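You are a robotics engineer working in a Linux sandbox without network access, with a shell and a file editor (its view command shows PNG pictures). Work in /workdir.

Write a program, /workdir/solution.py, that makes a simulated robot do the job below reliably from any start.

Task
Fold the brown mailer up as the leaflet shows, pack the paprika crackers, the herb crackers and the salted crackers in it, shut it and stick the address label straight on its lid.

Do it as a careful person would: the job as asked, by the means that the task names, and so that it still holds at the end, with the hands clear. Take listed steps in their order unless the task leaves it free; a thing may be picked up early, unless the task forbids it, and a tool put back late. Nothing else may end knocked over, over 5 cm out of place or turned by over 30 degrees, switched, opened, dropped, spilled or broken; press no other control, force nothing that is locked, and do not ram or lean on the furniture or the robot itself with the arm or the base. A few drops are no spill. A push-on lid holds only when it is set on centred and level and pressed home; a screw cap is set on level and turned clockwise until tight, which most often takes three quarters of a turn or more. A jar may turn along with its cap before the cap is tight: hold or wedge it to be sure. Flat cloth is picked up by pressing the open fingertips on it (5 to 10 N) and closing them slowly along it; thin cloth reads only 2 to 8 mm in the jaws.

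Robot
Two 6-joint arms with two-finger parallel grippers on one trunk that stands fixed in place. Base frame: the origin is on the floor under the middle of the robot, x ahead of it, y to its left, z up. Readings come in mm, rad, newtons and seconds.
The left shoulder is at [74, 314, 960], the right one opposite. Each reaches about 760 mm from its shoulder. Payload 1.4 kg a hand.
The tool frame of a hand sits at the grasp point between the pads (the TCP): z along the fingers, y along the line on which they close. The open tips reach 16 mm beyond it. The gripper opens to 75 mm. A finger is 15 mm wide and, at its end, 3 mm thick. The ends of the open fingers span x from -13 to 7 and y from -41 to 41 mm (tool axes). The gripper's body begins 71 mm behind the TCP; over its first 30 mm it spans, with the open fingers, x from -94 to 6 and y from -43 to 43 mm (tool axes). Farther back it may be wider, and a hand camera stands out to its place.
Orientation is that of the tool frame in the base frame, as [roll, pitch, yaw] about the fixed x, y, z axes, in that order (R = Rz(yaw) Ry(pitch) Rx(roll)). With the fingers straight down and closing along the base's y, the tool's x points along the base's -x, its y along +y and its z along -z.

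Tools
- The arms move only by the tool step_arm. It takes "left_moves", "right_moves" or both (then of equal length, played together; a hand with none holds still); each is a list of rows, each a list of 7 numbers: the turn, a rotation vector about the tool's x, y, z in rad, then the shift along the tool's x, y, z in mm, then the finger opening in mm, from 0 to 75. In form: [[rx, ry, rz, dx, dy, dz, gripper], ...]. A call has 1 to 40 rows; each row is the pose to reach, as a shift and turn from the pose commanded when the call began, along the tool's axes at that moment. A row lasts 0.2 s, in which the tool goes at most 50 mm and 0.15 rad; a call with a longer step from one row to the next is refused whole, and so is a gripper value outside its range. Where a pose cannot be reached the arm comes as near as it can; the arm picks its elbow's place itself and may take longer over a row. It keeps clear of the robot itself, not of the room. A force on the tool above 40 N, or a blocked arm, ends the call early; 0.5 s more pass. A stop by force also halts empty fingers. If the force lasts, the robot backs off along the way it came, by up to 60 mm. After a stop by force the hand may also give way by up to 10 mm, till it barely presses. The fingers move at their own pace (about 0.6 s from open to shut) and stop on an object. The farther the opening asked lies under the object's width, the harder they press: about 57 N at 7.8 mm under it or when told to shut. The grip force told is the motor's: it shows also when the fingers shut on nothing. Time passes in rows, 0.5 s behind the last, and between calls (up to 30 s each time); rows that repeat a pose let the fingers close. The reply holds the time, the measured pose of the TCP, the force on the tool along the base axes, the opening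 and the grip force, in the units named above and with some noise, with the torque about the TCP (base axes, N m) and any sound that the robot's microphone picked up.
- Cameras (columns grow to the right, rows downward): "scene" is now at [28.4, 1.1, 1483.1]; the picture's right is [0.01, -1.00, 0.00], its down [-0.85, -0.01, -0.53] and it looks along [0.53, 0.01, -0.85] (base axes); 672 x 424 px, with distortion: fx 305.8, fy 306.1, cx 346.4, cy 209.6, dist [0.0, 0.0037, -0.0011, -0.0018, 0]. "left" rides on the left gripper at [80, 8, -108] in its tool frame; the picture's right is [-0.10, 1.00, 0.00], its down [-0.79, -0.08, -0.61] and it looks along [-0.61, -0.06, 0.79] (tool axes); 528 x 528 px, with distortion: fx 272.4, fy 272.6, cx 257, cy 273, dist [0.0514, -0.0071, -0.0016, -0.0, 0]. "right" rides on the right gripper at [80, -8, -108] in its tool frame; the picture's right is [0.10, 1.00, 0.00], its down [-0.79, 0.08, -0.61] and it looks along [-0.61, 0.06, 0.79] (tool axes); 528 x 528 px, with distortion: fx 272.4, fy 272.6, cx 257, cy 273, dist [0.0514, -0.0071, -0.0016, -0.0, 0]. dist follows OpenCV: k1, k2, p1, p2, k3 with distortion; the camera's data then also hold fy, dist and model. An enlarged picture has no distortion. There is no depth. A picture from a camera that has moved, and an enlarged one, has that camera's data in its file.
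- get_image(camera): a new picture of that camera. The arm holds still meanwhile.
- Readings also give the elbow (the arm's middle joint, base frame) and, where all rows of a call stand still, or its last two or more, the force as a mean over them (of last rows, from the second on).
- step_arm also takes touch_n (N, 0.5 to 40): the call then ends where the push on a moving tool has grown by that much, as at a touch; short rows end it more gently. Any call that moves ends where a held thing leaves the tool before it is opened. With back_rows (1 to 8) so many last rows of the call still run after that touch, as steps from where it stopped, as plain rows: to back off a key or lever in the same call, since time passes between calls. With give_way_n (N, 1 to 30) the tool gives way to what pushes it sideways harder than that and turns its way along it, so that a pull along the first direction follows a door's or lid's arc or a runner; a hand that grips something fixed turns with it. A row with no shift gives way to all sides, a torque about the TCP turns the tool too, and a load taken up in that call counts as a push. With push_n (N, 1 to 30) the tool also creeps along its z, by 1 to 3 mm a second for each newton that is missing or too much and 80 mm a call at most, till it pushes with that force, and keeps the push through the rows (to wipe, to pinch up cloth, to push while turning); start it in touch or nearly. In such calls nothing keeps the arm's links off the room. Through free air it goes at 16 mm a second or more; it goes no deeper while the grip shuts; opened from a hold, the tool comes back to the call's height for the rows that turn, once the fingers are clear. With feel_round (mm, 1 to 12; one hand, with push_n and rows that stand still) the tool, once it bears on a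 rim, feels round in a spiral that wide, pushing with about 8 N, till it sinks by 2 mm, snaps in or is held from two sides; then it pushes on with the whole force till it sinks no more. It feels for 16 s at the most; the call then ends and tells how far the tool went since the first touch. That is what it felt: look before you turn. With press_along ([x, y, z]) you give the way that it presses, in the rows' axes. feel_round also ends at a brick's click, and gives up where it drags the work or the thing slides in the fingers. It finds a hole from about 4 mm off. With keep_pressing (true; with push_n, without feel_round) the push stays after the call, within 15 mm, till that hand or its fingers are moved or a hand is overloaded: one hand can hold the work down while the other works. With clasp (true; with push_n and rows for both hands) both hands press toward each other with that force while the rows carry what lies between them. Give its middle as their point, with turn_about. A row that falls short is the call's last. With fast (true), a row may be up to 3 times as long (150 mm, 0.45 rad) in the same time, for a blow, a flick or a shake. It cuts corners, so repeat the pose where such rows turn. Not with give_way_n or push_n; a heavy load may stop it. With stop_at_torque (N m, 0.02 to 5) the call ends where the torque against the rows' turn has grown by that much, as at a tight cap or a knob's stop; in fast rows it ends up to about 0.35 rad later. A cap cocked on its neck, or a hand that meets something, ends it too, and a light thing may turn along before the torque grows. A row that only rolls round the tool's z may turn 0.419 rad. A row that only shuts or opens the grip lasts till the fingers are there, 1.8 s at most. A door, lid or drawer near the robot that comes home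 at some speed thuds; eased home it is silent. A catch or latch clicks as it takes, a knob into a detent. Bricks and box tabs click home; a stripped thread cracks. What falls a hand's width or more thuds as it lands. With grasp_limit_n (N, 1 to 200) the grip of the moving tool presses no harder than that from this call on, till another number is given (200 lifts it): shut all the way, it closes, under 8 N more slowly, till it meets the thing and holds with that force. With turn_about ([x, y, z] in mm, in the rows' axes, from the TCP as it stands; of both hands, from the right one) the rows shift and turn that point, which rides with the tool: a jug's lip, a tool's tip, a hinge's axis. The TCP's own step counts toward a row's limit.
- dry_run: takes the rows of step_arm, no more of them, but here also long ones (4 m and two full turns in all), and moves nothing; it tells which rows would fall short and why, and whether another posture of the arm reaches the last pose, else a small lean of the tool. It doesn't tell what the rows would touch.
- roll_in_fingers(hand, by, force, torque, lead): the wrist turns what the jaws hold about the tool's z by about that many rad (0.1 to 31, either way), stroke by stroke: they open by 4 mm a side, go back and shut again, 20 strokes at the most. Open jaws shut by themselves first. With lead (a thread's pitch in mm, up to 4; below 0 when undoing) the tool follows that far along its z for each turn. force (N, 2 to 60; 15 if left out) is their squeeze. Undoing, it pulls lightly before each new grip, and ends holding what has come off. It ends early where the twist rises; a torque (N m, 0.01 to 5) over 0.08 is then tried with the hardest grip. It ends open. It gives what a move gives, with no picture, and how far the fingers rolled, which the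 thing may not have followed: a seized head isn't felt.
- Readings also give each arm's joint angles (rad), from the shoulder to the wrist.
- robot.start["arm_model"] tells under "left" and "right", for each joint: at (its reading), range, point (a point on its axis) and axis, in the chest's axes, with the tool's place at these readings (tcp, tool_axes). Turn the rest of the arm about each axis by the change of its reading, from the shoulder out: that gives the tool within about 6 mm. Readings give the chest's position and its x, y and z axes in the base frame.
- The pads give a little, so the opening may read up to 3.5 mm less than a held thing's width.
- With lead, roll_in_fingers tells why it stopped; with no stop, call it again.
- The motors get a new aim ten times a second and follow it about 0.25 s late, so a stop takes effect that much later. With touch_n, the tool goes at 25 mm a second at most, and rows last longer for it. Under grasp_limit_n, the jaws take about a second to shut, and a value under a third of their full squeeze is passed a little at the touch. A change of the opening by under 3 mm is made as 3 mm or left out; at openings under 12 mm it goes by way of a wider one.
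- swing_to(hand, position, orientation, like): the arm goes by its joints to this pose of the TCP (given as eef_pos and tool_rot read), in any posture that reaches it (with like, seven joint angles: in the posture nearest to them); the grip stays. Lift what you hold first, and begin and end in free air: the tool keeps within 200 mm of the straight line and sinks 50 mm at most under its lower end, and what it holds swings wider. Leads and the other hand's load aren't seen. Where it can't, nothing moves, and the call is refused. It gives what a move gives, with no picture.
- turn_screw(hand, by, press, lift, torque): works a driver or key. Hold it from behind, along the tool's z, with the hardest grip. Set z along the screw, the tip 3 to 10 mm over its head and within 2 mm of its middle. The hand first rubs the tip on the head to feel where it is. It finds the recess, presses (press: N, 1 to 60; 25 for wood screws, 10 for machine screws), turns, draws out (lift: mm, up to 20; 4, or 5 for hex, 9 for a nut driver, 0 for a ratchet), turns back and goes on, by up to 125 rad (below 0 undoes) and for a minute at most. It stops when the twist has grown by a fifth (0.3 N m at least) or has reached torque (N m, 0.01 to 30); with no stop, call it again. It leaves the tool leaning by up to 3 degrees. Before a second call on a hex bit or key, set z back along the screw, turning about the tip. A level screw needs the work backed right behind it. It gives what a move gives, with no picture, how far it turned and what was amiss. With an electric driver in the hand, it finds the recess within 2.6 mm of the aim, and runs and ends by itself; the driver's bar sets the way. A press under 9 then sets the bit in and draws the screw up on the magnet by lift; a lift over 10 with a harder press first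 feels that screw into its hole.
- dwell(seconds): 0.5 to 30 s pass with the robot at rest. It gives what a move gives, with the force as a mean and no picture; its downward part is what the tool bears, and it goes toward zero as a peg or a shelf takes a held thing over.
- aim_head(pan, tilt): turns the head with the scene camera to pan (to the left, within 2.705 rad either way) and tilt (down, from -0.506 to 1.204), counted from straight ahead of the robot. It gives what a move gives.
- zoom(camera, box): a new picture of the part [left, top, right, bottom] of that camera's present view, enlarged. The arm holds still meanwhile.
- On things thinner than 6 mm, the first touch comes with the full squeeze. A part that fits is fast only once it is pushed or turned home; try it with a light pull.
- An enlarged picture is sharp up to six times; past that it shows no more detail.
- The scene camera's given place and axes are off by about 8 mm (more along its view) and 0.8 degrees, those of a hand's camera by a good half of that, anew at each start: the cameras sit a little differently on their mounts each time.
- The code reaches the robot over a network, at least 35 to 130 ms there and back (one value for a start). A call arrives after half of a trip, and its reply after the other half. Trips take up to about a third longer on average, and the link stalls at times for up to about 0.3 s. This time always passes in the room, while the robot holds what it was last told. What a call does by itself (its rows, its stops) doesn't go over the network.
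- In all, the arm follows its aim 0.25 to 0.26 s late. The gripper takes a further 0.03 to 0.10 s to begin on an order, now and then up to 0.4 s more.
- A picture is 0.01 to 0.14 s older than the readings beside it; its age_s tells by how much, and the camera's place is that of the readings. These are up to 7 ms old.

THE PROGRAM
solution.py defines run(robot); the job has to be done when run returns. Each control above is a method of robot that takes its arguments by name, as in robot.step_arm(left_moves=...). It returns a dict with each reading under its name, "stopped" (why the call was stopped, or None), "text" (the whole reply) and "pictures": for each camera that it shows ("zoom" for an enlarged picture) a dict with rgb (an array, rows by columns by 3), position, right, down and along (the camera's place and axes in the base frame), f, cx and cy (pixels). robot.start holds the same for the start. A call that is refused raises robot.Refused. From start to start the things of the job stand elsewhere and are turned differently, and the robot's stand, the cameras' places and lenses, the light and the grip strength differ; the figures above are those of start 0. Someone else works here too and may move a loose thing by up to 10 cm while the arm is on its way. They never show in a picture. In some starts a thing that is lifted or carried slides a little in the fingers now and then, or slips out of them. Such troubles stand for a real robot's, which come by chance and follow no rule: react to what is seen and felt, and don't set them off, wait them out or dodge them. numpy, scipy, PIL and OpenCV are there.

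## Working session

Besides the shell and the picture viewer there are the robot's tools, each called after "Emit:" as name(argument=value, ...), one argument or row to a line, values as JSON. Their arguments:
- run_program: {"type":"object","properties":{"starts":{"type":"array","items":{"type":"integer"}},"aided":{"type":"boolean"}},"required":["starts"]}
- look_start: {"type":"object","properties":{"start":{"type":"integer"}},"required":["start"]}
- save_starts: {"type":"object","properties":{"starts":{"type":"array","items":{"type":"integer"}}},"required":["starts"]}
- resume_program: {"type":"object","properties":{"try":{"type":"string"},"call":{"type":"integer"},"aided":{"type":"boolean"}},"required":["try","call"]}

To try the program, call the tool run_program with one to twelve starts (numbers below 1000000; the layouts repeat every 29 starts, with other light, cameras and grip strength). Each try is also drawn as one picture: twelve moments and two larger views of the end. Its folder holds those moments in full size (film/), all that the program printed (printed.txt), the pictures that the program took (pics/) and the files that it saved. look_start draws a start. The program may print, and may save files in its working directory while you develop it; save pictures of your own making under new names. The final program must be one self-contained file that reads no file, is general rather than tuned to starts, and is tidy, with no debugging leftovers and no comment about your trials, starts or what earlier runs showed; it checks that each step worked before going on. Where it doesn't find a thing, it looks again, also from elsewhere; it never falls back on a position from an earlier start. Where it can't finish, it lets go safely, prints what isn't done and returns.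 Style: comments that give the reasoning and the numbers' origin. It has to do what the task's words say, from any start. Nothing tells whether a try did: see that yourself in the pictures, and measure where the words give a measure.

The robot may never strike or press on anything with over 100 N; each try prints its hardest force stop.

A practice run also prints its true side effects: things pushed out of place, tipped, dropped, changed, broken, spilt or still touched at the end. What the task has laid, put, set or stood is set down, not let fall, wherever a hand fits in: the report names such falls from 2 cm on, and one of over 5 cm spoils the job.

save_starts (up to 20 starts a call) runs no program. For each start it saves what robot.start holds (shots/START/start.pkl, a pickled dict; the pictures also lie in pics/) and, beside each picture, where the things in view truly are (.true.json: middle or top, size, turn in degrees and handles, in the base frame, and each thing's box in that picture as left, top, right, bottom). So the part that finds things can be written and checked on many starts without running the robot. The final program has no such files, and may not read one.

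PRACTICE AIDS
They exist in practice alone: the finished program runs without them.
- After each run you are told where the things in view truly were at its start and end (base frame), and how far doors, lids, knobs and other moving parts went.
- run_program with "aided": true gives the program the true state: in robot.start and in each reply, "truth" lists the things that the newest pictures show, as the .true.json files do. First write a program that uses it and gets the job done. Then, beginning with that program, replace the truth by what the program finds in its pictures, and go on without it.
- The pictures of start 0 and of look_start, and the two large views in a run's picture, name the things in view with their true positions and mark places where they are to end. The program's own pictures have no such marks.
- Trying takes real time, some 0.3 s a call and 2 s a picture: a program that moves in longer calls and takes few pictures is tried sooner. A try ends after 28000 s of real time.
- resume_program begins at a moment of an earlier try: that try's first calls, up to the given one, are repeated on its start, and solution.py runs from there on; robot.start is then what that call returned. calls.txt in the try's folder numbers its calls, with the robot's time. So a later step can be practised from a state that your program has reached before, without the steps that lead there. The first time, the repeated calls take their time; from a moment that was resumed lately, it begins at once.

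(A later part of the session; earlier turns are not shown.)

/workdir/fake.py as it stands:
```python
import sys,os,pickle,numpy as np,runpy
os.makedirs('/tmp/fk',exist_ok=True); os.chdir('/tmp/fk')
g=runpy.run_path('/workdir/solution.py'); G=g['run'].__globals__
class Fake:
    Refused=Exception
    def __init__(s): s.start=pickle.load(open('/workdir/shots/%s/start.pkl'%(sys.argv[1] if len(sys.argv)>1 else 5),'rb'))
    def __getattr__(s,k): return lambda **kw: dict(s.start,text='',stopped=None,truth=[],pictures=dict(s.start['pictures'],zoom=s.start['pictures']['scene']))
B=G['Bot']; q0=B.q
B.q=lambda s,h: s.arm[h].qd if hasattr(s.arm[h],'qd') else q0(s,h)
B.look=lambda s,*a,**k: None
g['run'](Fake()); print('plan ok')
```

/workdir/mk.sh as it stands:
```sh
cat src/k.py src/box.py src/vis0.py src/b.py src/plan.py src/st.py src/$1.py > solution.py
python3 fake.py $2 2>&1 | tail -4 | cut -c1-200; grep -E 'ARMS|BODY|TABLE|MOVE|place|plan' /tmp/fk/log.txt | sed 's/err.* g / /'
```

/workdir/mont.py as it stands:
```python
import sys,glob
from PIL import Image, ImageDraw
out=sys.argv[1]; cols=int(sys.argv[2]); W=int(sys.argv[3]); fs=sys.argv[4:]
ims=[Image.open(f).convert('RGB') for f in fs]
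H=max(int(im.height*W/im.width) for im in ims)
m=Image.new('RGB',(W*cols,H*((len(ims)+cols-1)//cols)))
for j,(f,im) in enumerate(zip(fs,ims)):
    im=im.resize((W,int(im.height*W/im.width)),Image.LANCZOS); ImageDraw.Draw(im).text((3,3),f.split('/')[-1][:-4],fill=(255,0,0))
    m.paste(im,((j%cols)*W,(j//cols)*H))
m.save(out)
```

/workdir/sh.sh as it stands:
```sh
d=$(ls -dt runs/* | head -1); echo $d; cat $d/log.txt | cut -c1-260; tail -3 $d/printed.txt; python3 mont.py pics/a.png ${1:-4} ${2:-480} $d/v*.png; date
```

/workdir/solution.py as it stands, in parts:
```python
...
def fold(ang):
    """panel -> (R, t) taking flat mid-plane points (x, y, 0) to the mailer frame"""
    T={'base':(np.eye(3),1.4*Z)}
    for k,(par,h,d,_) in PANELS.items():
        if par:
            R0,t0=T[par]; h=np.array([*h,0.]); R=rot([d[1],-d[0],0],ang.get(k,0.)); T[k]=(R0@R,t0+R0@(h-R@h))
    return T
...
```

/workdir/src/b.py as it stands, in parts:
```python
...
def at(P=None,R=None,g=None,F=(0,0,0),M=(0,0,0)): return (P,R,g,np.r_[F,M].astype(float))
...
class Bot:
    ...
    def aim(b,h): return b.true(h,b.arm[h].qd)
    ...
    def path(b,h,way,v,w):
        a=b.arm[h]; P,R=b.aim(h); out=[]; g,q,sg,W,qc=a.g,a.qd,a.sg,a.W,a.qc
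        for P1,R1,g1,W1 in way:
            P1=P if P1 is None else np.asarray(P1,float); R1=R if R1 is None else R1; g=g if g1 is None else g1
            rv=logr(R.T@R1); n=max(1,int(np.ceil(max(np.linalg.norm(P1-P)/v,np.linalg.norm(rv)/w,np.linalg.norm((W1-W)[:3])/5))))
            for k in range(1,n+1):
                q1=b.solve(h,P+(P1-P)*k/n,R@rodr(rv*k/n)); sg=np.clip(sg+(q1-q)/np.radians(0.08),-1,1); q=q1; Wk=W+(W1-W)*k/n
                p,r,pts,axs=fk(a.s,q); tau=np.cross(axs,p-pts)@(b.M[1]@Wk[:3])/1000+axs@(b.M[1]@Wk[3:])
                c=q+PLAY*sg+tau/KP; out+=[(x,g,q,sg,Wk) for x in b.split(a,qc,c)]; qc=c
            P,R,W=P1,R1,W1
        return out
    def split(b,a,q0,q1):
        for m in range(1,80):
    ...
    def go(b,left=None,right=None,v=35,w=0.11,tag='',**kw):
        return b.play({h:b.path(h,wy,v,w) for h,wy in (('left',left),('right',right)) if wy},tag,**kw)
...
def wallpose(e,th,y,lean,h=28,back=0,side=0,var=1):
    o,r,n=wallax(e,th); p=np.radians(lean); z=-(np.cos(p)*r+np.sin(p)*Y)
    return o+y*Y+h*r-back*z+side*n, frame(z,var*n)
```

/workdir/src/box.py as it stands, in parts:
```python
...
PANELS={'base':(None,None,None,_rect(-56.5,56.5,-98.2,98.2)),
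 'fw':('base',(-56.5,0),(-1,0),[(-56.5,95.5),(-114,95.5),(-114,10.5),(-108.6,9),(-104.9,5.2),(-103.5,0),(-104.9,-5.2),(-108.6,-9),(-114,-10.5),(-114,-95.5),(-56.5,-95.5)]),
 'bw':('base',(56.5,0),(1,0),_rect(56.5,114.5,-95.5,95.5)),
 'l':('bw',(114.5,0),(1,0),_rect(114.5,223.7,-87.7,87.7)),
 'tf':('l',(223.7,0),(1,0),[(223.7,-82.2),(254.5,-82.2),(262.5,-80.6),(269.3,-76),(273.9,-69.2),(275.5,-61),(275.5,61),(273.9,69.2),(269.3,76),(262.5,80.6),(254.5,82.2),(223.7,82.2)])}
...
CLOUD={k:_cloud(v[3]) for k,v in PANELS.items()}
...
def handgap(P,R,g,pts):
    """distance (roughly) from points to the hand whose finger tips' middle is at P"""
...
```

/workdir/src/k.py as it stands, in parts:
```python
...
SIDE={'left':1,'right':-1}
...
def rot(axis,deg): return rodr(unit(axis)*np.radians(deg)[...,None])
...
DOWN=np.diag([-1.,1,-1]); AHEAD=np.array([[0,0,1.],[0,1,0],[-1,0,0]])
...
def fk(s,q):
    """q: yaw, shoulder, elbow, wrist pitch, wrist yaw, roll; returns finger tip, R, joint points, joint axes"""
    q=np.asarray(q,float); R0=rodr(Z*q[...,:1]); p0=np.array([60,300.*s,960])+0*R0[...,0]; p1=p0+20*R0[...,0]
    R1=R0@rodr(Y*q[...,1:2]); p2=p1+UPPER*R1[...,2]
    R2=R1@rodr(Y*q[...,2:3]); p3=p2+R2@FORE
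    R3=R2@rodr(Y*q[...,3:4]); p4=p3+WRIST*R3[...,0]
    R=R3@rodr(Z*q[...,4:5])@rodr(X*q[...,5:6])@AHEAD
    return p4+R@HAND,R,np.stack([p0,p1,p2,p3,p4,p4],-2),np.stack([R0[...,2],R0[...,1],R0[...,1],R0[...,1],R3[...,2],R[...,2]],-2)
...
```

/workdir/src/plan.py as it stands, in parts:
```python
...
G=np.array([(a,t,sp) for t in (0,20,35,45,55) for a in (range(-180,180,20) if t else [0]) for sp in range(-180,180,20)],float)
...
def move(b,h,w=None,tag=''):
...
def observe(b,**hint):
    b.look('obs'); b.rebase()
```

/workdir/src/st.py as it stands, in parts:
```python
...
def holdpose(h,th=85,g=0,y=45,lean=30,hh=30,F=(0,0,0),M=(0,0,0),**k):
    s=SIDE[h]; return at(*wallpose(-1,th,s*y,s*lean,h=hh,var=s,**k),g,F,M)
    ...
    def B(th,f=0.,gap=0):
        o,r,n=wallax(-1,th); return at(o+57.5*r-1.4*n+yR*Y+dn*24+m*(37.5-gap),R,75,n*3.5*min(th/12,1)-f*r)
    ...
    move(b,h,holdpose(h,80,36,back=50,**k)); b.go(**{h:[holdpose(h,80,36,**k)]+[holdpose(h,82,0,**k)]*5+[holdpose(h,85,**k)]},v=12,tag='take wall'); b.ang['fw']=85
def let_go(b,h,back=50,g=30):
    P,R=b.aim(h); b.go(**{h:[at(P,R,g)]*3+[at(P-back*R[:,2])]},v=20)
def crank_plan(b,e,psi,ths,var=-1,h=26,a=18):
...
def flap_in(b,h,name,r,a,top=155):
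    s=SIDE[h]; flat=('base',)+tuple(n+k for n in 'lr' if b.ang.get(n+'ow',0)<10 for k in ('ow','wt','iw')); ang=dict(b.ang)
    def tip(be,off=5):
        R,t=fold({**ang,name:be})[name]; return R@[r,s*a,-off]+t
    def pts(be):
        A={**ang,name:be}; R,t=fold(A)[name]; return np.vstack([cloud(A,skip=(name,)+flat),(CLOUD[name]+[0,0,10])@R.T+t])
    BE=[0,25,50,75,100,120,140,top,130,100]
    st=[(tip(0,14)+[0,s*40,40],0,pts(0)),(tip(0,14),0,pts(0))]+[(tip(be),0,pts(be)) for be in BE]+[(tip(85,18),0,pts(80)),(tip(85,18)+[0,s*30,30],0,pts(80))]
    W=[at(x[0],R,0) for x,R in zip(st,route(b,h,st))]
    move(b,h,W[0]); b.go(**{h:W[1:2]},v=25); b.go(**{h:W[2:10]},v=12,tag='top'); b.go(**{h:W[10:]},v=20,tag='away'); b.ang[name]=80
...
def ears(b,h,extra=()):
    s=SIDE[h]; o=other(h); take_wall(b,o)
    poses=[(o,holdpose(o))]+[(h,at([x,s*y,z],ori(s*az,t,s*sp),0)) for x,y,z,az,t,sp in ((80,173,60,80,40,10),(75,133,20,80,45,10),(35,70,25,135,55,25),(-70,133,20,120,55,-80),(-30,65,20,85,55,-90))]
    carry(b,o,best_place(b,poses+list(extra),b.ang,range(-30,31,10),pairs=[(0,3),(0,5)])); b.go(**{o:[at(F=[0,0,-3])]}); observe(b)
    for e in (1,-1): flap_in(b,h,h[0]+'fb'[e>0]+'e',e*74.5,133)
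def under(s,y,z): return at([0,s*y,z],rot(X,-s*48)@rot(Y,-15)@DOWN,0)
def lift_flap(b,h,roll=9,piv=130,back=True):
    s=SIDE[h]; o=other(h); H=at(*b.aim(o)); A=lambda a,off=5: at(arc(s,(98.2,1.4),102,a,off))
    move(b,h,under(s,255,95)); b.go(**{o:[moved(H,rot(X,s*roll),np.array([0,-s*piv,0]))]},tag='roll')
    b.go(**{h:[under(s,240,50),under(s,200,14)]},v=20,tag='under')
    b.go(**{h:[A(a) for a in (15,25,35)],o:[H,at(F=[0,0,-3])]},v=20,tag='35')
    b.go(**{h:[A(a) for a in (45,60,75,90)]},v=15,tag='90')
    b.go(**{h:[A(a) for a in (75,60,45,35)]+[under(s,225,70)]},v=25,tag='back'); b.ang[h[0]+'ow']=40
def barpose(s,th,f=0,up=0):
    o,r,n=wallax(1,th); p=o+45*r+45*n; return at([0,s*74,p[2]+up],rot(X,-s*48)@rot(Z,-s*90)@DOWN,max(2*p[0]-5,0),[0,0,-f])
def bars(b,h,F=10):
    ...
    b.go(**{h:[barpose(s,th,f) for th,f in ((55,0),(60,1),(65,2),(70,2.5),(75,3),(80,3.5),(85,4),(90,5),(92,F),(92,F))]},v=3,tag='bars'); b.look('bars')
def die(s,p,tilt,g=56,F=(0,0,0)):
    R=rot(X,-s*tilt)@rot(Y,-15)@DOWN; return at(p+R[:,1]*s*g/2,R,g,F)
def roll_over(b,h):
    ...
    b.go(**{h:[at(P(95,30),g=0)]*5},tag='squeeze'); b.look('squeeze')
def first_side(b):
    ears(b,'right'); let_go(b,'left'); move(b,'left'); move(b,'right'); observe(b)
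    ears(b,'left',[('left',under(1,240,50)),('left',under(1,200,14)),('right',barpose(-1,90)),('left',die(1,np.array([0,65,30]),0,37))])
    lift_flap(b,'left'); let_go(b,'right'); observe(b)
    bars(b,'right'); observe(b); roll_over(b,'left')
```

Emit:
resume_program(
  try="033_start5",
  call=62,
  aided=true,
)

```text
start 5: the program crashed; ended at 215 s after 42 calls; force stops 0; side effects: none; picture: runs/042_start5/film.png
truly, at the start (base frame, mm): brown mailer middle [450.0, -120.0, 741.0], turned -90.0 degrees; paprika crackers middle [415.0, 313.0, 753.0], turned -174.0 degrees; brown mailer inside top [454.0, -120.0, 743.0], turned -90.0 degrees; herb crackers middle [419.0, 238.0, 753.0], turned 179.0 degrees; salted crackers middle [422.0, 163.0, 753.0], turned -175.0 degrees; address label middle [442.0, -450.0, 815.0], turned -90.0 degrees; brown mailer right front ear middle [366.0, -240.0, 741.0], turned to -0.0 degrees (shut 90.0, open 0.0); brown mailer front wall middle [365.0, -120.0, 741.0], turned to 0.0 degrees (shut 90.0, open 0.0); brown mailer right outer wall middle [450.0, -248.0, 741.0], turned to -0.0 degrees (shut 90.0, open 0.0); brown mailer right wall top middle [450.0, -280.0, 741.0], turned to 0.0 degrees (shut 90.0, open 0.0); brown mailer right inner wall middle [450.0, -312.0, 741.0], turned to 0.0 degrees (shut 90.0, open 0.0); brown mailer left front ear middle [366.0, 0.0, 741.0], turned to -0.0 degrees (shut 90.0, open 0.0); brown mailer right back ear middle [534.0, -240.0, 741.0], turned to 0.0 degrees (shut 90.0, open 0.0); brown mailer back wall middle [536.0, -120.0, 741.0], turned to -0.0 degrees (shut 90.0, open 0.0); brown mailer left outer wall middle [450.0, 8.0, 741.0], turned to -0.0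 degrees (shut 90.0, open 0.0); brown mailer left wall top middle [450.0, 40.0, 741.0], turned to 0.0 degrees (shut 90.0, open 0.0)
truly, at the end (base frame, mm): brown mailer middle [342.0, -151.0, 742.0], turned -90.0 degrees; brown mailer inside top [346.0, -151.0, 743.0], turned -90.0 degrees; herb crackers middle [419.0, 238.0, 753.0], turned 178.0 degrees; salted crackers middle [447.0, 159.0, 753.0], turned 176.0 degrees; address label middle [442.0, -450.0, 815.0], turned -90.0 degrees; brown mailer right front ear middle [280.0, -270.0, 769.0], turned to -1.3 degrees (shut 90.0, open 0.0); brown mailer left inner wall middle [343.0, 36.0, 760.0], turned to 0.2 degrees (shut 90.0, open 0.0); brown mailer front wall middle [281.0, -150.0, 770.0], turned to 80.2 degrees (shut 90.0, open 0.0); brown mailer left wall top middle [343.0, 9.0, 743.0], turned to 30.9 degrees (shut 90.0, open 0.0); brown mailer right outer wall middle [342.0, -278.0, 742.0], turned to 0.8 degrees (shut 90.0, open 0.0); brown mailer right back ear middle [387.0, -251.0, 777.0], turned to 76.8 degrees (shut 90.0, open 0.0); brown mailer left outer wall middle [343.0, -23.0, 742.0], turned to -0.0 degrees (shut 90.0, open 0.0); brown mailer right wall top middle [342.0, -311.0, 742.0], turned to 1.2 degrees (shut 90.0, open 0.0); brown mailer left front ear middle [280.0, -31.0, 769.0], turned to -3.7 degrees (shut 90.0, open 0.0); brown mailer left back ear middle [404.0, -32.0, 770.0], turned to 16.8 degrees (shut 90.0, open 0.0); brown mailer right inner wall middle [341.0, -342.0, 744.0], turned to 1.2 degrees (shut 90.0, open 0.0)
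truly, parts that move: brown mailer right front ear turns from 90 (shut) to 0 (open) degrees: -0 at the start, -5.1 to 8.5 on the way, -1.3 at the end; brown mailer front wall turns from 90 (shut) to 0 (open) degrees: 0 at the start, 0 to 89.7 on the way, 80.2 at the end; brown mailer right outer wall turns from 90 (shut) to 0 (open) degrees: -0 at the start, -0 to 2.5 on the way, 0.8 at the end; brown mailer right wall top turns from 90 (shut) to 0 (open) degrees: 0 at the start, 0 to 3.5 on the way, 1.2 at the end; brown mailer right inner wall turns from 90 (shut) to 0 (open) degrees: 0 at the start, 0 to 2.9 on the way, 1.2 at the end; brown mailer left front ear turns from 90 (shut) to 0 (open) degrees: -0 at the start, -7 to -0 on the way, -3.7 at the end; brown mailer right back ear turns from 90 (shut) to 0 (open) degrees: 0 at the start, -1 to 152.6 on the way, 76.8 at the end; brown mailer back wall turns from 90 (shut) to 0 (open) degrees: -0 at the start, -0 to 87 on the way, 66.4 at the end
Traceback (most recent call last):
  File "solution.py", line 418, in run
    move(b,'left'); move(b,'right'); observe(b); first_side(b)
                                                 ~~~~~~~~~~^^^
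  File "solution.py", line 415, in first_side
    bars(b,'right'); observe(b); roll_over(b,'left')
    ~~~~^^^^^^^^^^^
  File "solution.py", line 396, in bars
    s=SIDE[h]; move(b,h,barpose(s,55,0,45)); b.go(**{h:[barpose(s,55,0,8)]})
               ~~~~^^^^^^^^^^^^^^^^^^^^^^^^
  File "solution.py", line 288, in move
    b.play({h:rows},tag)
    ~~~~~~^^^^^^^^^^^^^^
  File "solution.py", line 194, in play
    b.last=b.r.step_arm(**args,**kw); b.n+=1
           ~~~~~~~~~~~~^^^^^^^^^^^^^
Refused: 85.89819528558488 is not a number from 0 to 75
```

```bash
cd /workdir && cat runs/042_start5/log.txt | cut -c1-230
```

```text
        box [  5 -17   1] yaw 21 tilt 0 l=-1 lbe=1 lfe=-1
65 rebase [ 435. -134.  740.] 21.0
67 take wall t=113 l err [ 1.  -2.4  4.6] [-0.7 -0.5 -0. ] F [0 1 1] M [ 2 -4 -4] g 2.6
        box [ 5 -2  2] yaw 21 tilt 0 bw=69 fw=84 l=-1 lbe=1 lfe=-1 rfe=-5
place [ 360. -134.    0.] way=3 gap1=46 ik1=21 gap2=32 ik4=25
68 carried t=116 l err [ 6.8 -2.8  4.9] [-0.7 -1.1  0.2] F [ 1 -1  1] M [10 -2  2] g 2.6
        box [13  3  1] yaw 0 tilt 0 bw=68 fw=84 l=-1 lbe=1 lfe=-1 rfe=-5
70 rebase [ 373. -131.  740.] 0.0
route 117 -60/20/-20:17 -60/35/-20:13 -60/35/-20:4 -80/35/-20:7 -100/55/0:9 -120/55/-20:10 -120/55/-20:11 -120/55/-20:12 -140/55/-40:11 -140/55/-40:11 -140/55/-40:10 -140/55/-40:10 -140/55/-40:13 -140/55/-40:18
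73 top t=131 r err [-2.4 -0.9 -2.8] [-0.3  1.2 -0.2] F [-2 -1  1] M [1 1 0] g 0.0
        box [-4 -1  1] yaw 0 tilt 0 bw=61 fw=84 l=-1 lfe=-1 rbe=153 rfe=-5 rlw=1 rwt=1
74 away t=133 r err [ 1.2  0.2 -0.7] [-0.5  0.2  0. ] F [0 0 0] M [-3  2 -4] g 0.0
        box [-4 -1  1] yaw 0 tilt 0 fw=84 lfe=-1 rbe=77 rfe=-5 rlw=1 rwt=1
route 24 -120/45/80:34 -120/45/80:18 -120/55/80:11 -120/55/80:10 -120/55/80:11 -100/55/80:10 -80/55/80:11 -80/55/80:11 -80/55/80:12 -80/55/80:10 -80/55/80:12 -80/55/80:11 -80/55/80:17 -80/45/80:40
77 top t=148 r err [-2.5 -1.3 -0.9] [-0.2  0.6  0.3] F [ 1 -1 -2] M [-6  2  2] g 0.0
        box [-4  0  1] yaw 0 tilt 0 bw=61 fw=84 lfe=-1 rbe=77 rfe=-2 rwt=1
78 away t=150 r err [-2.1  1.3 -1.1] [-0.1  0.5  0.2] F [ 0 -1 -1] M [-2  0 -1] g 0.0
        box [-4  0  1] yaw 0 tilt 0 fw=84 lfe=-1 rbe=77 rfe=-2 rlw=1 rwt=1
82 rebase [ 369. -131.  740.] 0.0
84 take wall t=166 r err [ 0.3 -0.3 -0.8] [-0.3  0.4 -0.1] F [-1  0  1] M [ 4 -4 -4] g 2.3
        box [2 4 2] yaw 0 tilt 1 bw=61 fw=84 l=-1 lfe=-1 rbe=77 rfe=-2 rlw=1 rwt=1
place [ 340. -151.    0.]
85 carried t=168 r err [ 0.9 -0.2  0.9] [-0.4 -0.   0.2] F [0 0 0] M [-6  2 -1] g 2.3
        box [2 4 4] yaw 1 tilt 2 bw=61 fw=82 l=-1 lfe=-1 rbe=77 rfe=-2 rlw=1 rwt=1
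87 rebase [ 339. -148.  740.] 1.0
route 88 60/45/0:25 60/45/0:10 60/45/0:5 60/45/0:8 80/45/20:10 100/55/20:10 100/55/20:10 120/55/40:10 120/55/40:11 120/55/40:10 120/55/40:12 120/55/40:9 120/55/40:14 120/55/40:36
90 top t=180 l err [12.  10.5 -2.4] [ 1.1 -0.7  2.6] F [0 7 2] M [-16  -3 -10] g 0.0
        box [-15  -9   2] yaw -2 tilt 1 bw=87 fw=89 lbe=40 llw=-2 low=1 rbe=77 rfe=-2
91 away t=182 l err [ 1.2 -1.5  3.5] [-0.7 -0.6 -0.1] F [ 0 -1 -1] M [ 1 -3  4] g 0.0
        box [-17  -4   3] yaw 1 tilt 2 fw=90 lbe=17 lfe=-1 llw=-1 low=1 rbe=77 rfe=-2
route 44 120/55/-80:20 120/55/-80:14 120/55/-80:11 120/55/-80:10 120/55/-60:11 100/55/-60:11 100/55/-60:9 100/55/-60:11 80/45/-80:10 80/45/-80:10 80/45/-80:10 80/45/-100:10 80/45/-100:15 80/45/-100:35
94 top t=198 l err [ 1.7 -3.1  5. ] [-0.7 -0.6  0.2] F [0 0 0] M [4 0 3] g 0.0
        box [-16  -5   2] yaw 0 tilt 0 bw=72 fw=88 lbe=17 lfe=-4 low=1 rbe=77 rfe=-2
95 away t=200 l err [ 1.  -2.6  1.5] [-0.5 -0.4  0.1] F [ 1 -1  0] M [ 3 -2  5] g 0.0
        box [-16  -5   2] yaw 0 tilt 0 fw=88 lbe=17 lfe=-4 llw=-1 low=1 rbe=77 rfe=-2
97 roll t=205 r err [-0.9 -2.5 -0.3] [-0.9  0.4 -0.3] F [ 0  0 -1] M [-13  -4  -4] g 2.3
        box [ 2 -4 25] yaw 0 tilt 9 bw=70 fw=84 low=1 rbe=77 rfe=-1 riw=3 row=2 rwt=3
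98 under t=207 l err [ 2.2 -3.2  2.8] [-0.5 -0.6  0.2] F [-1  0  2] M [3 2 2] g 0.0
        box [ 2 -4 25] yaw 0 tilt 9 fw=84 lbe=17 lfe=-4 low=1 rbe=77 rfe=-1 row=2 rwt=4
99 35 t=208 l err [-2.5  4.7 -7.3] [1.6 0.7 0.5] F [ 0  0 -3] M [-4 -2 -1] g 0.0
99 35 t=208 r err [-1.1  2.4 -0.5] [0.9 1.  0. ] F [-1 -1  2] M [41 -4 -2] g 2.3
        box [1 5 9] yaw 0 tilt 3 fw=87 lbe=17 lfe=-4 liw=14 low=3 lwt=35 rbe=77 rfe=-1 row=2 rwt=1
100 90 t=210 l err [ 0.3 -1.5  2.6] [-0.6 -0.5  0.2] F [-1  0  0] M [-4  1 -2] g 0.0
        box [ 3 -2  3] yaw 0 tilt 1 fw=84 lbe=17 lfe=-4 llw=-1 lwt=31 rbe=77 rfe=-1 row=1
101 back t=213 l err [ 2.6 -0.5  3.7] [-0.5 -0.3  0.1] F [ 0 -1  0] M [0 1 2] g 0.0
        box [ 3 -3  3] yaw 0 tilt 1 bw=66 fw=84 lfe=-4 lwt=31 rbe=77 rfe=-1 row=1 rwt=1
103 rebase [ 342. -151.  740.] 0.0
```

View /workdir/runs/042_start5/film.png

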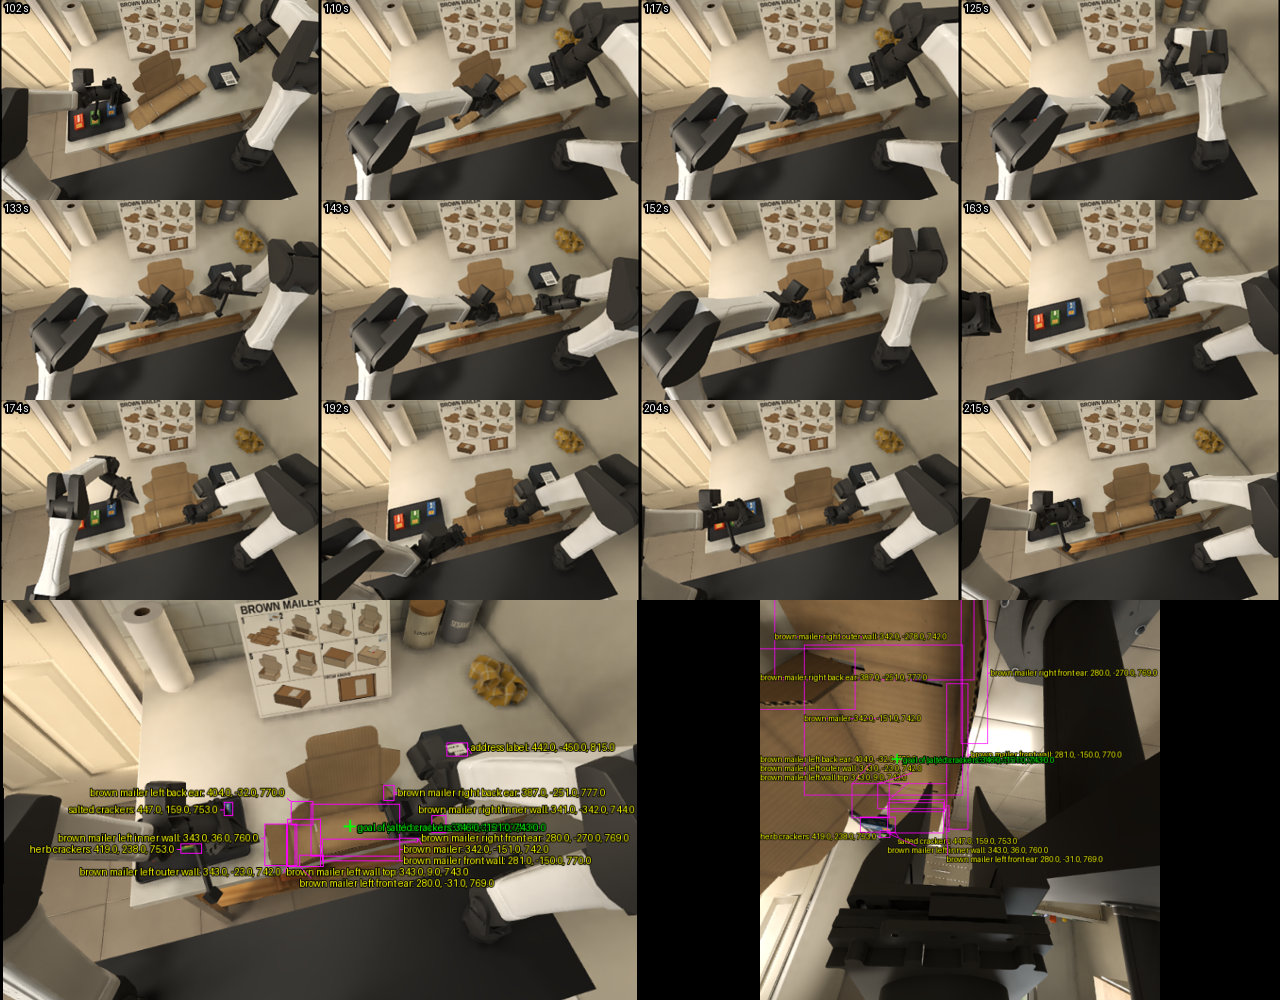

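```bash
cd /workdir && ls runs/042_start5/film runs/042_start5/pics | head -40; cat > /tmp/t.py <<'E'
import os,runpy,numpy as np
os.chdir('/tmp/fk'); g=runpy.run_path('/workdir/solution.py'); globals().update(g)
for name,r,s in (('rfe',-74.5,-1),('lbe',74.5,1)):
  for be in (0,50,100,155):
    R,t=fold(dict(fw=84,bw=61,**{name:be}))[name]; print(name,be,R@[r,s*133,-5]+t)
E
python3 /tmp/t.py; grep -n "def ear" -A14 src/st_old.py | head -50; python3 mont.py pics/a.png 2 800 runs/042_start5/film/05* runs/042_start5/film/09*
```

```text
runs/042_start5/film:
00_102s.png
01_110s.png
02_117s.png
03_125s.png
04_133s.png
05_143s.png
06_152s.png
07_163s.png
08_174s.png
09_192s.png
10_204s.png
11_215s.png

runs/042_start5/pics:
084_zoom.json
084_zoom.png
087_zoom.json
087_zoom.png
094_zoom.json
094_zoom.png
110_zoom.json
110_zoom.png
116_zoom.json
116_zoom.png
135_zoom.json
135_zoom.png
rfe 0 [ -63.4 -133.    18.8]
rfe 50 [ -32.5 -123.2   22. ]
rfe 100 [-20.1 -93.1  23.3]
rfe 155 [-37.8 -62.3  21.5]
lbe 0 [ 69.6 133.   14.7]
lbe 50 [ 42.4 123.2  29.8]
lbe 100 [31.6 93.1 35.8]
lbe 155 [47.1 62.3 27.2]
87:def ear(b,h,e,ang,tops=(148,),hh=18,a=38):
88-    s=SIDE[h]; name=h[0]+'fb'[e>0]+'e'; flat=('base','low','lwt','liw','row','rwt','riw')
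89-    def tip(be,off=5):
90-        R,t=fold({**ang,name:be})[name]; return R@[e*(56.5+hh),s*(94.8+a),-off]+t
91-    def pts(be):
92-        A={**ang,name:be}; R,t=fold(A)[name]; return np.vstack([cloud(A,skip=(name,)+flat),(CLOUD[name]+[0,0,10])@R.T+t])
93-    BE=[0,25,50,75,100,120,140,155,130,100]
94-    st=[(tip(0,14)+[0,s*45,60],0,pts(0)),(tip(0,14),0,pts(0))]+[(tip(be),0,pts(be)) for be in BE]+[(tip(85,18),0,pts(80)),(tip(85,18)+[0,s*45,60],0,pts(80))]
95-    W=[at(x[0],R,0) for x,R in zip(st,route(b,h,st))]
96-    b.swing(**{h:W[0]}); b.go(**{h:W[1:2]},v=25); b.go(**{h:W[2:10]},v=12,tag='top'); b.go(**{h:W[10:]},v=20,tag='away')
97-def arc(s,c,r,a,off=3,x=0):
98-    a=np.radians(a); return np.array([x,s*(c[0]+r*np.cos(a)+off*np.sin(a)),c[1]+r*np.sin(a)-off*np.cos(a)])
99-def lift_flap(b,h,o,H,roll=9,piv=130):
100-    s=SIDE[h]; R=rot(X,-s*48)@rot(Y,-15)@DOWN; P=lambda y,z: np.array([0,s*y,z]); A=lambda a,off=5: at(arc(s,(98.2,1.4),102,a,off))
101-    b.go(**{o:[moved(H(),rot(X,s*roll),np.array([0,-s*piv,0]))]},tag='roll')
```

View /workdir/pics/a.png

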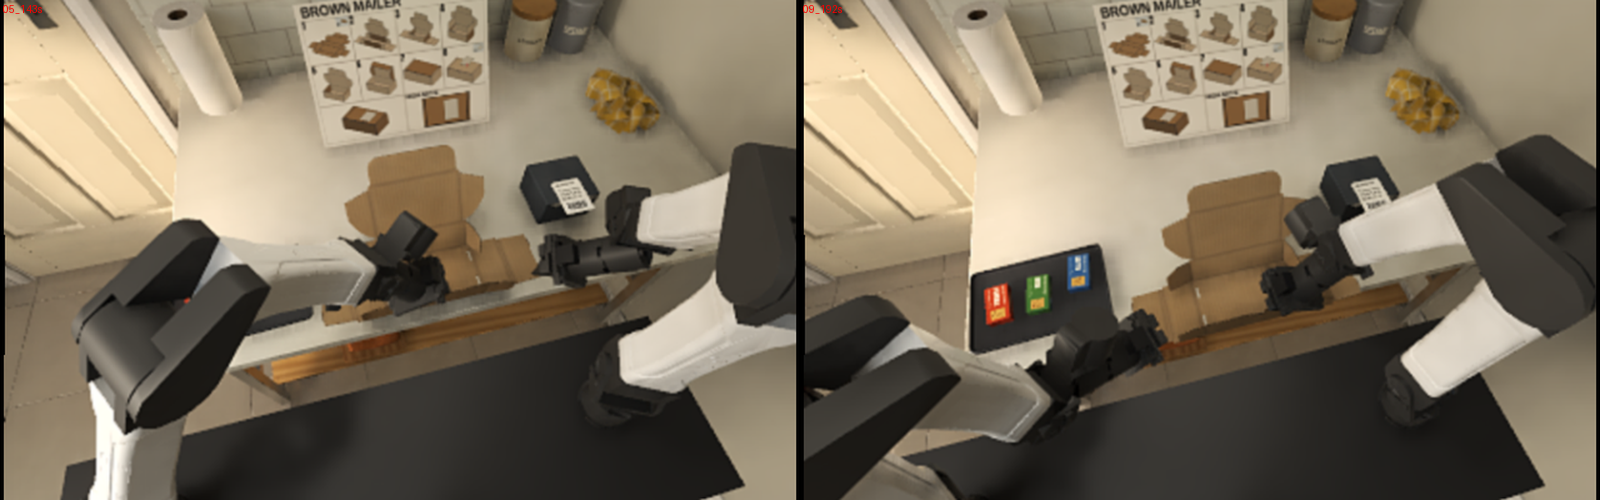

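```bash
cd /workdir && python3 - <<'E'
s=open('src/st.py').read()
s=s.replace("st=[(tip(0,14)+[0,s*40,40],0,pts(0)),(tip(0,14),0,pts(0))]","st=[(tip(0,26)+[0,s*40,40],0,pts(0)),(tip(0,24),0,pts(0))]")
s=s.replace("""pairs=[(0,3),(0,5)])); b.go(**{o:[at(F=[0,0,-3])]}); observe(b)
    for e in (1,-1): flap_in(b,h,h[0]+'fb'[e>0]+'e',e*74.5,133)""","""pairs=[(0,3),(0,5)])); bear(b,o)
    for e in (1,-1): observe(b); flap_in(b,h,h[0]+'fb'[e>0]+'e',e*74.5,133)""")
s=s.replace("def let_go(","def bear(b,h,F=10): b.go(**{h:[at(F=[0,0,-f]) for f in np.arange(2.5,F+1,2.5)]},tag='bear')\ndef let_go(")
s=s.replace("P,R=b.aim(h); b.go(**{h:[at(P,R,g)]*3+","P,R=b.aim(h); b.go(**{h:[at(P,R)]*2+[at(P,R,g)]*3+")
s=s.replace("max(2*p[0]-5,0)","np.clip(2*p[0]-5,0,75)")
s=s.replace("o:[H,at(F=[0,0,-3])]}","o:[H,at(F=[0,0,-3]),at(F=[0,0,-6])]}")
open('src/st.py','w').write(s)
E
bash mk.sh e15
```

```text
plan ok
place [ 360. -134.    0.] way=3 gap1=46 ik1=21 gap2=32 ik4=25
place [ 340. -154.    0.]
```

Emit:
resume_program(
  try="033_start5",
  call=62,
  aided=true,
)

```text
start 5: the program ran to its end; ended at 242 s after 62 calls; force stops 1, the hardest at 40 N; side effects: mailer left inner is still touched; picture: runs/043_start5/film.png
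truly, at the start (base frame, mm): brown mailer middle [450.0, -120.0, 741.0], turned -90.0 degrees; paprika crackers middle [415.0, 313.0, 753.0], turned -174.0 degrees; brown mailer inside top [454.0, -120.0, 743.0], turned -90.0 degrees; herb crackers middle [419.0, 238.0, 753.0], turned 179.0 degrees; salted crackers middle [422.0, 163.0, 753.0], turned -175.0 degrees; address label middle [442.0, -450.0, 815.0], turned -90.0 degrees; brown mailer right front ear middle [366.0, -240.0, 741.0], turned to -0.0 degrees (shut 90.0, open 0.0); brown mailer front wall middle [365.0, -120.0, 741.0], turned to 0.0 degrees (shut 90.0, open 0.0); brown mailer right outer wall middle [450.0, -248.0, 741.0], turned to -0.0 degrees (shut 90.0, open 0.0); brown mailer right wall top middle [450.0, -280.0, 741.0], turned to 0.0 degrees (shut 90.0, open 0.0); brown mailer right inner wall middle [450.0, -312.0, 741.0], turned to 0.0 degrees (shut 90.0, open 0.0); brown mailer left front ear middle [366.0, 0.0, 741.0], turned to -0.0 degrees (shut 90.0, open 0.0); brown mailer right back ear middle [534.0, -240.0, 741.0], turned to 0.0 degrees (shut 90.0, open 0.0); brown mailer back wall middle [536.0, -120.0, 741.0], turned to -0.0 degrees (shut 90.0, open 0.0); brown mailer left outer wall middle [450.0, 8.0, 741.0], turned to -0.0 degrees (shut 90.0, open 0.0); brown mailer left wall top middle [450.0, 40.0, 741.0], turned to 0.0 degrees (shut 90.0, open 0.0)
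truly, at the end (base frame, mm): brown mailer middle [339.0, -253.0, 744.0], turned -83.0 degrees; brown mailer inside top [343.0, -253.0, 745.0], turned -83.0 degrees; salted crackers middle [447.0, 159.0, 753.0], turned 176.0 degrees; address label middle [442.0, -450.0, 815.0], turned -90.0 degrees; brown mailer left inner wall middle [323.0, -92.0, 812.0], turned to 4.6 degrees (shut 90.0, open 0.0); brown mailer front wall middle [276.0, -261.0, 774.0], turned to 72.2 degrees (shut 90.0, open 0.0); brown mailer left wall top middle [324.0, -111.0, 787.0], turned to 5.5 degrees (shut 90.0, open 0.0); brown mailer back wall middle [411.0, -244.0, 766.0], turned to 60.4 degrees (shut 90.0, open 0.0); brown mailer left outer wall middle [326.0, -134.0, 764.0], turned to 43.4 degrees (shut 90.0, open 0.0); brown mailer left front ear middle [286.0, -156.0, 780.0], turned to 71.4 degrees (shut 90.0, open 0.0); brown mailer left back ear middle [377.0, -148.0, 778.0], turned to 77.7 degrees (shut 90.0, open 0.0); brown mailer right front ear middle [309.0, -366.0, 779.0], turned to 56.1 degrees (shut 90.0, open 0.0); brown mailer lid middle [455.0, -239.0, 837.0], turned to -0.6 degrees (shut 90.0, open 0.0); brown mailer right outer wall middle [354.0, -380.0, 745.0], turned to 0.8 degrees (shut 90.0, open 0.0); brown mailer left lid wing middle [443.0, -132.0, 838.0], turned to 0.5 degrees (shut 90.0, open 0.0); brown mailer right back ear middle [424.0, -363.0, 765.0], turned to -1.1 degrees (shut 90.0, open 0.0)
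truly, parts that move: brown mailer right front ear turns from 90 (shut) to 0 (open) degrees: -0 at the start, -5.1 to 143.7 on the way, 56.1 at the end; brown mailer front wall turns from 90 (shut) to 0 (open) degrees: 0 at the start, 0 to 84.5 on the way, 72.2 at the end; brown mailer right outer wall turns from 90 (shut) to 0 (open) degrees: -0 at the start, -0 to 2.3 on the way, 0.8 at the end; brown mailer right wall top turns from 90 (shut) to 0 (open) degrees: 0 at the start, 0 to 3.3 on the way, 1.2 at the end; brown mailer right inner wall turns from 90 (shut) to 0 (open) degrees: 0 at the start, 0 to 2.8 on the way, 1.2 at the end; brown mailer left front ear turns from 90 (shut) to 0 (open) degrees: -0 at the start, -1.1 to 142.1 on the way, 71.4 at the end; brown mailer right back ear turns from 90 (shut) to 0 (open) degrees: 0 at the start, -1.1 to 0 on the way, -1.1 at the end; brown mailer back wall turns from 90 (shut) to 0 (open) degrees: -0 at the start, -0 to 71.7 on the way, 60.4 at the end
```

```bash
cd /workdir && bash sh.sh 3 600 | grep -v ^route
```

```text
runs/043_start5
        box [  5 -17   1] yaw 21 tilt 0 l=-1 lbe=1 lfe=-1
65 rebase [ 435. -134.  740.] 21.0
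67 take wall t=113 l err [ 0.6 -2.5  4.7] [-0.5 -0.4 -0.1] F [-1  2  0] M [ 2 -3  1] g 2.6
        box [ 4 -1  2] yaw 20 tilt 1 bw=69 fw=84 l=-1 lbe=1 lfe=-1 rfe=-5
place [ 360. -134.    0.] way=3 gap1=46 ik1=21 gap2=32 ik4=25
68 carried t=116 l err [ 6.2 -2.3  4.6] [-0.8 -1.3  0.3] F [ 1 -2  0] M [9 1 0] g 2.6
        box [13  4  2] yaw 0 tilt 0 bw=68 fw=84 l=-1 lbe=1 lfe=-1 rfe=-5
69 bear t=117 l err [ 3.9 -0.7  1.9] [-0.3 -0.9  0.1] F [0 0 9] M [-31 -11  -2] g 2.6
        box [13  4  2] yaw 0 tilt 0 bw=67 fw=84 l=-1 lbe=1 lfe=-1 rfe=-5
70 rebase [ 373. -130.  740.] 0.0
72  t=127 r err [  0.3 -31.4  33.1] [ 1.7 -4.6 -1. ] F [-2  1  0] M [ 4 -3  1] g 0.0 stopped in row 3 (right hand): the force on the tool passed its limit at 40 N (the readings are from after the stop); the commanded pose is now the me
73 top t=133 r err [ 2.4  0.3 -2.5] [-0.1  0.1 -0.2] F [ 0 -1  0] M [-1  1  1] g 0.0
        box [ 0 -1  2] yaw 0 tilt 0 bw=67 fw=83 l=-1 lfe=-1 low=1 rbe=-1 rfe=-5 rlw=1 rwt=1
74 away t=135 r err [ 2.2  0.6 -1.9] [-0.6  0.1 -0.1] F [ 1  1 -2] M [-4 -2 -1] g 0.0
        box [ 0 -1  2] yaw 0 tilt 0 fw=83 lfe=-1 low=1 rbe=-1 rfe=-5 rlw=1 rwt=1
75 rebase [ 373. -131.  740.] 0.0
79 top t=151 r err [ 3.2 -3.8 -1.2] [-0.7 -0.8  0.1] F [ 1 -1 -1] M [ 0  3 -2] g 0.0
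        box [2 2 2] yaw 1 tilt 0 bw=67 fw=83 lfe=-1 low=1 rbe=-1 rfe=144 rwt=1
80 away t=153 r err [-1.7  1.1 -0. ] [ 0.2  0.2 -0.2] F [ 0  0 -1] M [-1  0 -4] g 0.0
        box [2 1 2] yaw 1 tilt 0 bw=67 fw=83 lfe=-1 low=1 rbe=-1 rfe=72 rwt=1
85 rebase [ 375. -130.  740.] 1.0
87 take wall t=170 r err [ 1.1  0.1 -0. ] [-0.2 -0.2  0. ] F [-1  0  0] M [ 2 -1 -2] g 2.3
        box [3 4 2] yaw 1 tilt 1 bw=66 fw=83 l=-1 lfe=-1 rbe=-1 rfe=72 rlw=1 rwt=1
place [ 340. -150.    0.]
88 carried t=172 r err [ 2.6 -0.8  1. ] [-0.2 -0.7  0.4] F [ 0  0 -1] M [ 1 -3 -2] g 2.3
        box [4 4 3] yaw 1 tilt 2 bw=66 fw=82 l=-1 lfe=-1 rbe=-1 rfe=72 rlw=1 rwt=1
89 bear t=174 r err [-6.  -2.8 -3. ] [-0.6  0.3  0.1] F [1 0 7] M [35 -5  0] g 2.3
        box [-3  1  2] yaw 0 tilt 0 bw=66 fw=84 l=-1 lfe=-1 rbe=-1 rfe=72 rlw=1 rwt=1
90 rebase [ 337. -149.  740.] 0.0
93 top t=187 l err [-4.   4.5 -3.6] [ 0.9  0.9 -0.3] F [-2  2  0] M [-1  0 -2] g 0.0
        box [-1  0  1] yaw 0 tilt 0 bw=62 fw=84 l=-1 lbe=154 lfe=-1 low=1 rfe=72
94 away t=189 l err [ 0.3  0.3 -0.8] [-0.  -0.1 -0. ] F [ 0 -2 -1] M [ 0 -5 -1] g 0.0
        box [-1  0  2] yaw 0 tilt 0 fw=84 lbe=78 lfe=-1 low=1 rfe=72 rwt=1
95 rebase [ 336. -149.  740.] 0.0
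98 top t=202 l err [ 2.7  1.2 -2.6] [ 0.2 -0.5  0.4] F [1 1 0] M [ 1  3 -2] g 0.0
        box [0 0 2] yaw 0 tilt 0 bw=62 fw=84 lbe=78 lfe=142 low=1 rfe=72 rwt=1
99 away t=204 l err [-2.2  0.5  0.1] [0.2 0.  0. ] F [ 1  0 -2] M [2 1 2] g 0.0
        box [0 0 1] yaw 0 tilt 0 bw=62 fw=84 lbe=78 lfe=72 low=1 rfe=72 rwt=1
101 roll t=209 r err [-0.3 -3.1  0.3] [-0.9 -0.1 -0.2] F [-1  0  0] M [-18   0  -4] g 2.3
        box [ 5 -3 23] yaw 0 tilt 9 bw=62 fw=83 low=1 rbe=-1 rfe=72 riw=3 row=2 rwt=3
102 under t=211 l err [ 0.9 -0.2 -1.5] [-0.   0.   0.3] F [0 1 1] M [-6  1  1] g 0.0
        box [ 6 -3 24] yaw 0 tilt 9 bw=62 fw=83 lbe=78 lfe=72 low=1 rfe=72 row=2 rwt=3
103 35 t=212 l err [-2.   2.3 -5.3] [1.1 0.9 0.3] F [ 0  1 -1] M [-3 -2 -2] g 0.0
103 35 t=212 r err [-1.7 -1.5 -2.8] [-0.5  0.7 -0.2] F [-1  0  4] M [  7 -14  -3] g 2.3
        box [5 0 2] yaw 0 tilt 0 bw=62 fw=84 lbe=78 lfe=72 liw=10 low=25 lwt=11 rfe=72 row=1 rwt=1
104 90 t=214 l err [ 0.1  4.7 -3.7] [0.5 0.4 0.4] F [-1  2  0] M [-2 -5  2] g 0.0
        box [6 0 1] yaw 0 tilt 0 fw=84 lbe=85 lfe=88 liw=6 low=81 lwt=7 rfe=72 row=1 rwt=1
105 back t=217 l err [ 0.3  1.4 -0.6] [ 0.3 -0.1  0.2] F [ 1 -1 -1] M [-2  1  1] g 0.0
        box [6 0 1] yaw 0 tilt 0 bw=62 fw=84 lfe=78 liw=1 low=37 lwt=2 rbe=-1 rfe=72 row=1 rwt=1
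107 rebase [ 342. -148.  740.] 0.0
110 bars t=226 r err [ -9.3 -12.5 -19.3] [-4.5  1.5  0.7] F [0 0 1] M [-3  4 -4] g 15.0
        box [0 0 1] yaw 0 tilt 0 bw=62 fw=80 liw=1 low=35 lwt=1 rbe=-1 rfe=56 riw=1 row=1 rwt=1
112 rebase [ 342. -148.  740.] 0.0
115 90 t=232 l err [ 0.4  2.1 -2.5] [0.4 0.2 0. ] F [ 0  1 -1] M [-4 -6 -2] g 55.9
        box [ -3 -75  17] yaw 5 tilt 13 bw=62 fw=76 lbe=78 lfe=74 liw=2 low=47 lwt=2 rbe=-1 rfe=56 row=1
116 60 t=235 l err [-1.6  1.1  0.3] [-0.   0.2 -0.1] F [0 4 6] M [-21 -15  -5] g 55.9
        box [  -4 -104   13] yaw 6 tilt 12 bw=61 fw=74 lbe=78 lfe=76 liw=4 low=54 lwt=4 rfe=56 row=1
117 flat t=236 l err [ -9.   16.6 -14.5] [3.3 1.9 0.2] F [-1  3  1] M [-4  0  2] g 55.9
        box [  -5 -106    7] yaw 7 tilt 6 bw=61 fw=73 l=-1 lbe=78 lfe=76 liw=6 low=55 lwt=7 rfe=56 row=1
119 down t=238 l err [-5.   4.4  4.2] [ 0.8  0.9 -0.3] F [-2  2  4] M [-25 -10  -7] g 36.7
        box [  -4 -106    5] yaw 7 tilt 3 bw=60 fw=72 l=-1 lbe=78 lfe=74 liw=12 low=52 lwt=14 rfe=56
121 close t=240 l err [-9.4  9.4 -4.4] [ 1.8  1.9 -0.3] F [0 0 1] M [-17  -7  -6] g 17.2
        box [  -4 -106    4] yaw 7 tilt 2 bw=60 fw=72 l=-1 lbe=78 lfe=71 liw=8 low=45 lwt=9 rfe=56 row=1
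123 squeeze t=242 l err [-4.6  4.7 -3. ] [ 1.   1.1 -0.4] F [ 0  0 -1] M [-2  2  1] g 0.0
        box [  -3 -105    4] yaw 7 tilt 3 bw=60 fw=72 l=-1 lbe=78 lfe=71 liw=5 low=43 lwt=6 rfe=56 row=1
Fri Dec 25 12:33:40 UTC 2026
```

```bash
cd /workdir && python3 - <<'E'
s=open('src/st.py').read()
s=s.replace("R,t=fold({**ang,name:be})[name]; return R@[r,s*a,-off]+t","R,t=fold({**ang,name:be})[name]; p=R@[r,s*a,-off]+t; p[2]=max(p[2],15); return p")
s=s.replace("b.go(**{h:W[1:2]},v=25); b.go(**{h:W[2:10]}","b.go(**{h:W[1:2]},v=12); b.go(**{h:W[2:10]}")
s=s.replace("R=rot(X,-s*tilt)@rot(Y,-15)@DOWN; return at(p+R[:,1]*s*g/2,R,g,F)","R=rot(X,-s*tilt)@rot(Y,-30)@DOWN; return at(p+R[:,1]*s*g/2-5*X,R,g,F)")
s=s.replace("def die(","""def lidpose(h,th,g=0,F=(0,0,0),**k):
    s=SIDE[h]; return at(*wallpose(1,th,s*68,s*50,h=100,var=s,**k),g,F)
def take_lid(b,h):
    th=b.ang['bw']; move(b,h,lidpose(h,th,50,back=90)); b.go(**{h:[lidpose(h,th,50)]},v=20); b.go(**{h:[lidpose(h,th,0)]*5},tag='lid')
    b.go(**{h:[lidpose(h,t,0,[0,0,-f]) for t,f in ((th,2),(75,4),(83,6),(91,8))]},v=10,tag='upright'); b.ang['bw']=90
def die(""")
s=s[:s.index("def first_side")]+"""def first_side(b):
    ears(b,'right'); let_go(b,'left'); move(b,'left'); move(b,'right'); observe(b)
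    ears(b,'left',[('left',under(1,240,50)),('left',under(1,200,14)),('right',lidpose('right',62)),('left',die(1,np.array([0,65,30]),0,37))])
    lift_flap(b,'left'); b.go(right=[holdpose('right',90)]); let_go(b,'right'); observe(b)
    take_lid(b,'right'); observe(b); roll_over(b,'left')
"""
open('src/st.py','w').write(s)
s=open('src/b.py').read()
s=s.replace("""        return o
    def play""","""            if getattr(b,'fake',0):
                P,R,_,_=fk(SIDE[h],np.array([p[2] for p in ps[h]])+b.arm[h].off); T=fold(b.ang)
                for k in PANELS:
                    pts=(CLOUD[k]@T[k][0].T+T[k][1])@b.M[1].T+b.M[0]; d=np.array([handgap(p,r,x[1],pts) for p,r,x in zip(P,R,ps[h])])
                    if d.min()<6: o.append('NEAR %s:%s %.0f@%d'%(h[0],k,d.min(),d.argmin()))
        return o
    def play""")
open('src/b.py','w').write(s)
s=open('fake.py').read()
s=s.replace("B=G['Bot'];","B=G['Bot']; B.fake=1;")
open('fake.py','w').write(s)
s=open('mk.sh').read()
s=s.replace("ARMS|BODY","NEAR|ARMS|BODY").replace("sed 's/err.* g / /' ","sed 's/err.* g / /; s/NEAR //g'")
open('mk.sh','w').write(s)
E
bash mk.sh e15
```

```text
plan ok
66 take wall t=0 l  75.0 l:fw -5@10
place [ 360. -134.    0.] way=3 gap1=46 ik1=21 gap2=32 ik4=25
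67 carried t=0 l  75.0 l:fw -3@6
68 bear t=0 l  75.0 l:fw -0@0
71 top t=0 r  75.0 r:rbe -4@2 r:rlw 4@2
75 top t=0 r  75.0 r:rfe -3@3 r:riw 3@14
76 away t=0 r  75.0 r:riw 4@0
77  t=0 l  75.0 l:fw -0@0
81 take wall t=0 r  75.0 r:fw -3@5
place [ 360. -134.  -10.] ik1=69 ik2=27 gap5=28 gap7=26 ik8=4
82 carried t=0 r  75.0 r:fw -4@1
83 bear t=0 r  75.0 r:fw -0@0
85  t=0 l  75.0 l:lbe 4@4
86 top t=0 l  75.0 l:lbe -3@7
90 top t=0 l  75.0 l:lfe -4@5
93 roll t=0 r  75.0 r:fw -1@1
95 35 t=0 l  75.0 r:fw -1@0
95 35 t=0 r  75.0 r:fw -1@0
98  t=0 r  75.0 r:fw -5@1
99  t=0 r  75.0 r:fw -5@0
102 lid t=0 r  75.0 r:l -0@1 r:rlw -0@1
103 upright t=0 r  75.0 r:l -2@1 r:rlw -8@2
105  t=0 l  75.0 l:liw -1@3
106 90 t=0 l  75.0 l:liw -2@0
108 flat t=0 l  75.0 l:lfe 2@3
109 down t=0 l  75.0 l:lfe -2@4 l:lbe 2@5
110 close t=0 l  75.0 l:lfe -2@0 l:lbe 2@0
111 squeeze t=0 l  75.0 l:lfe -1@0 l:lbe 4@0
```

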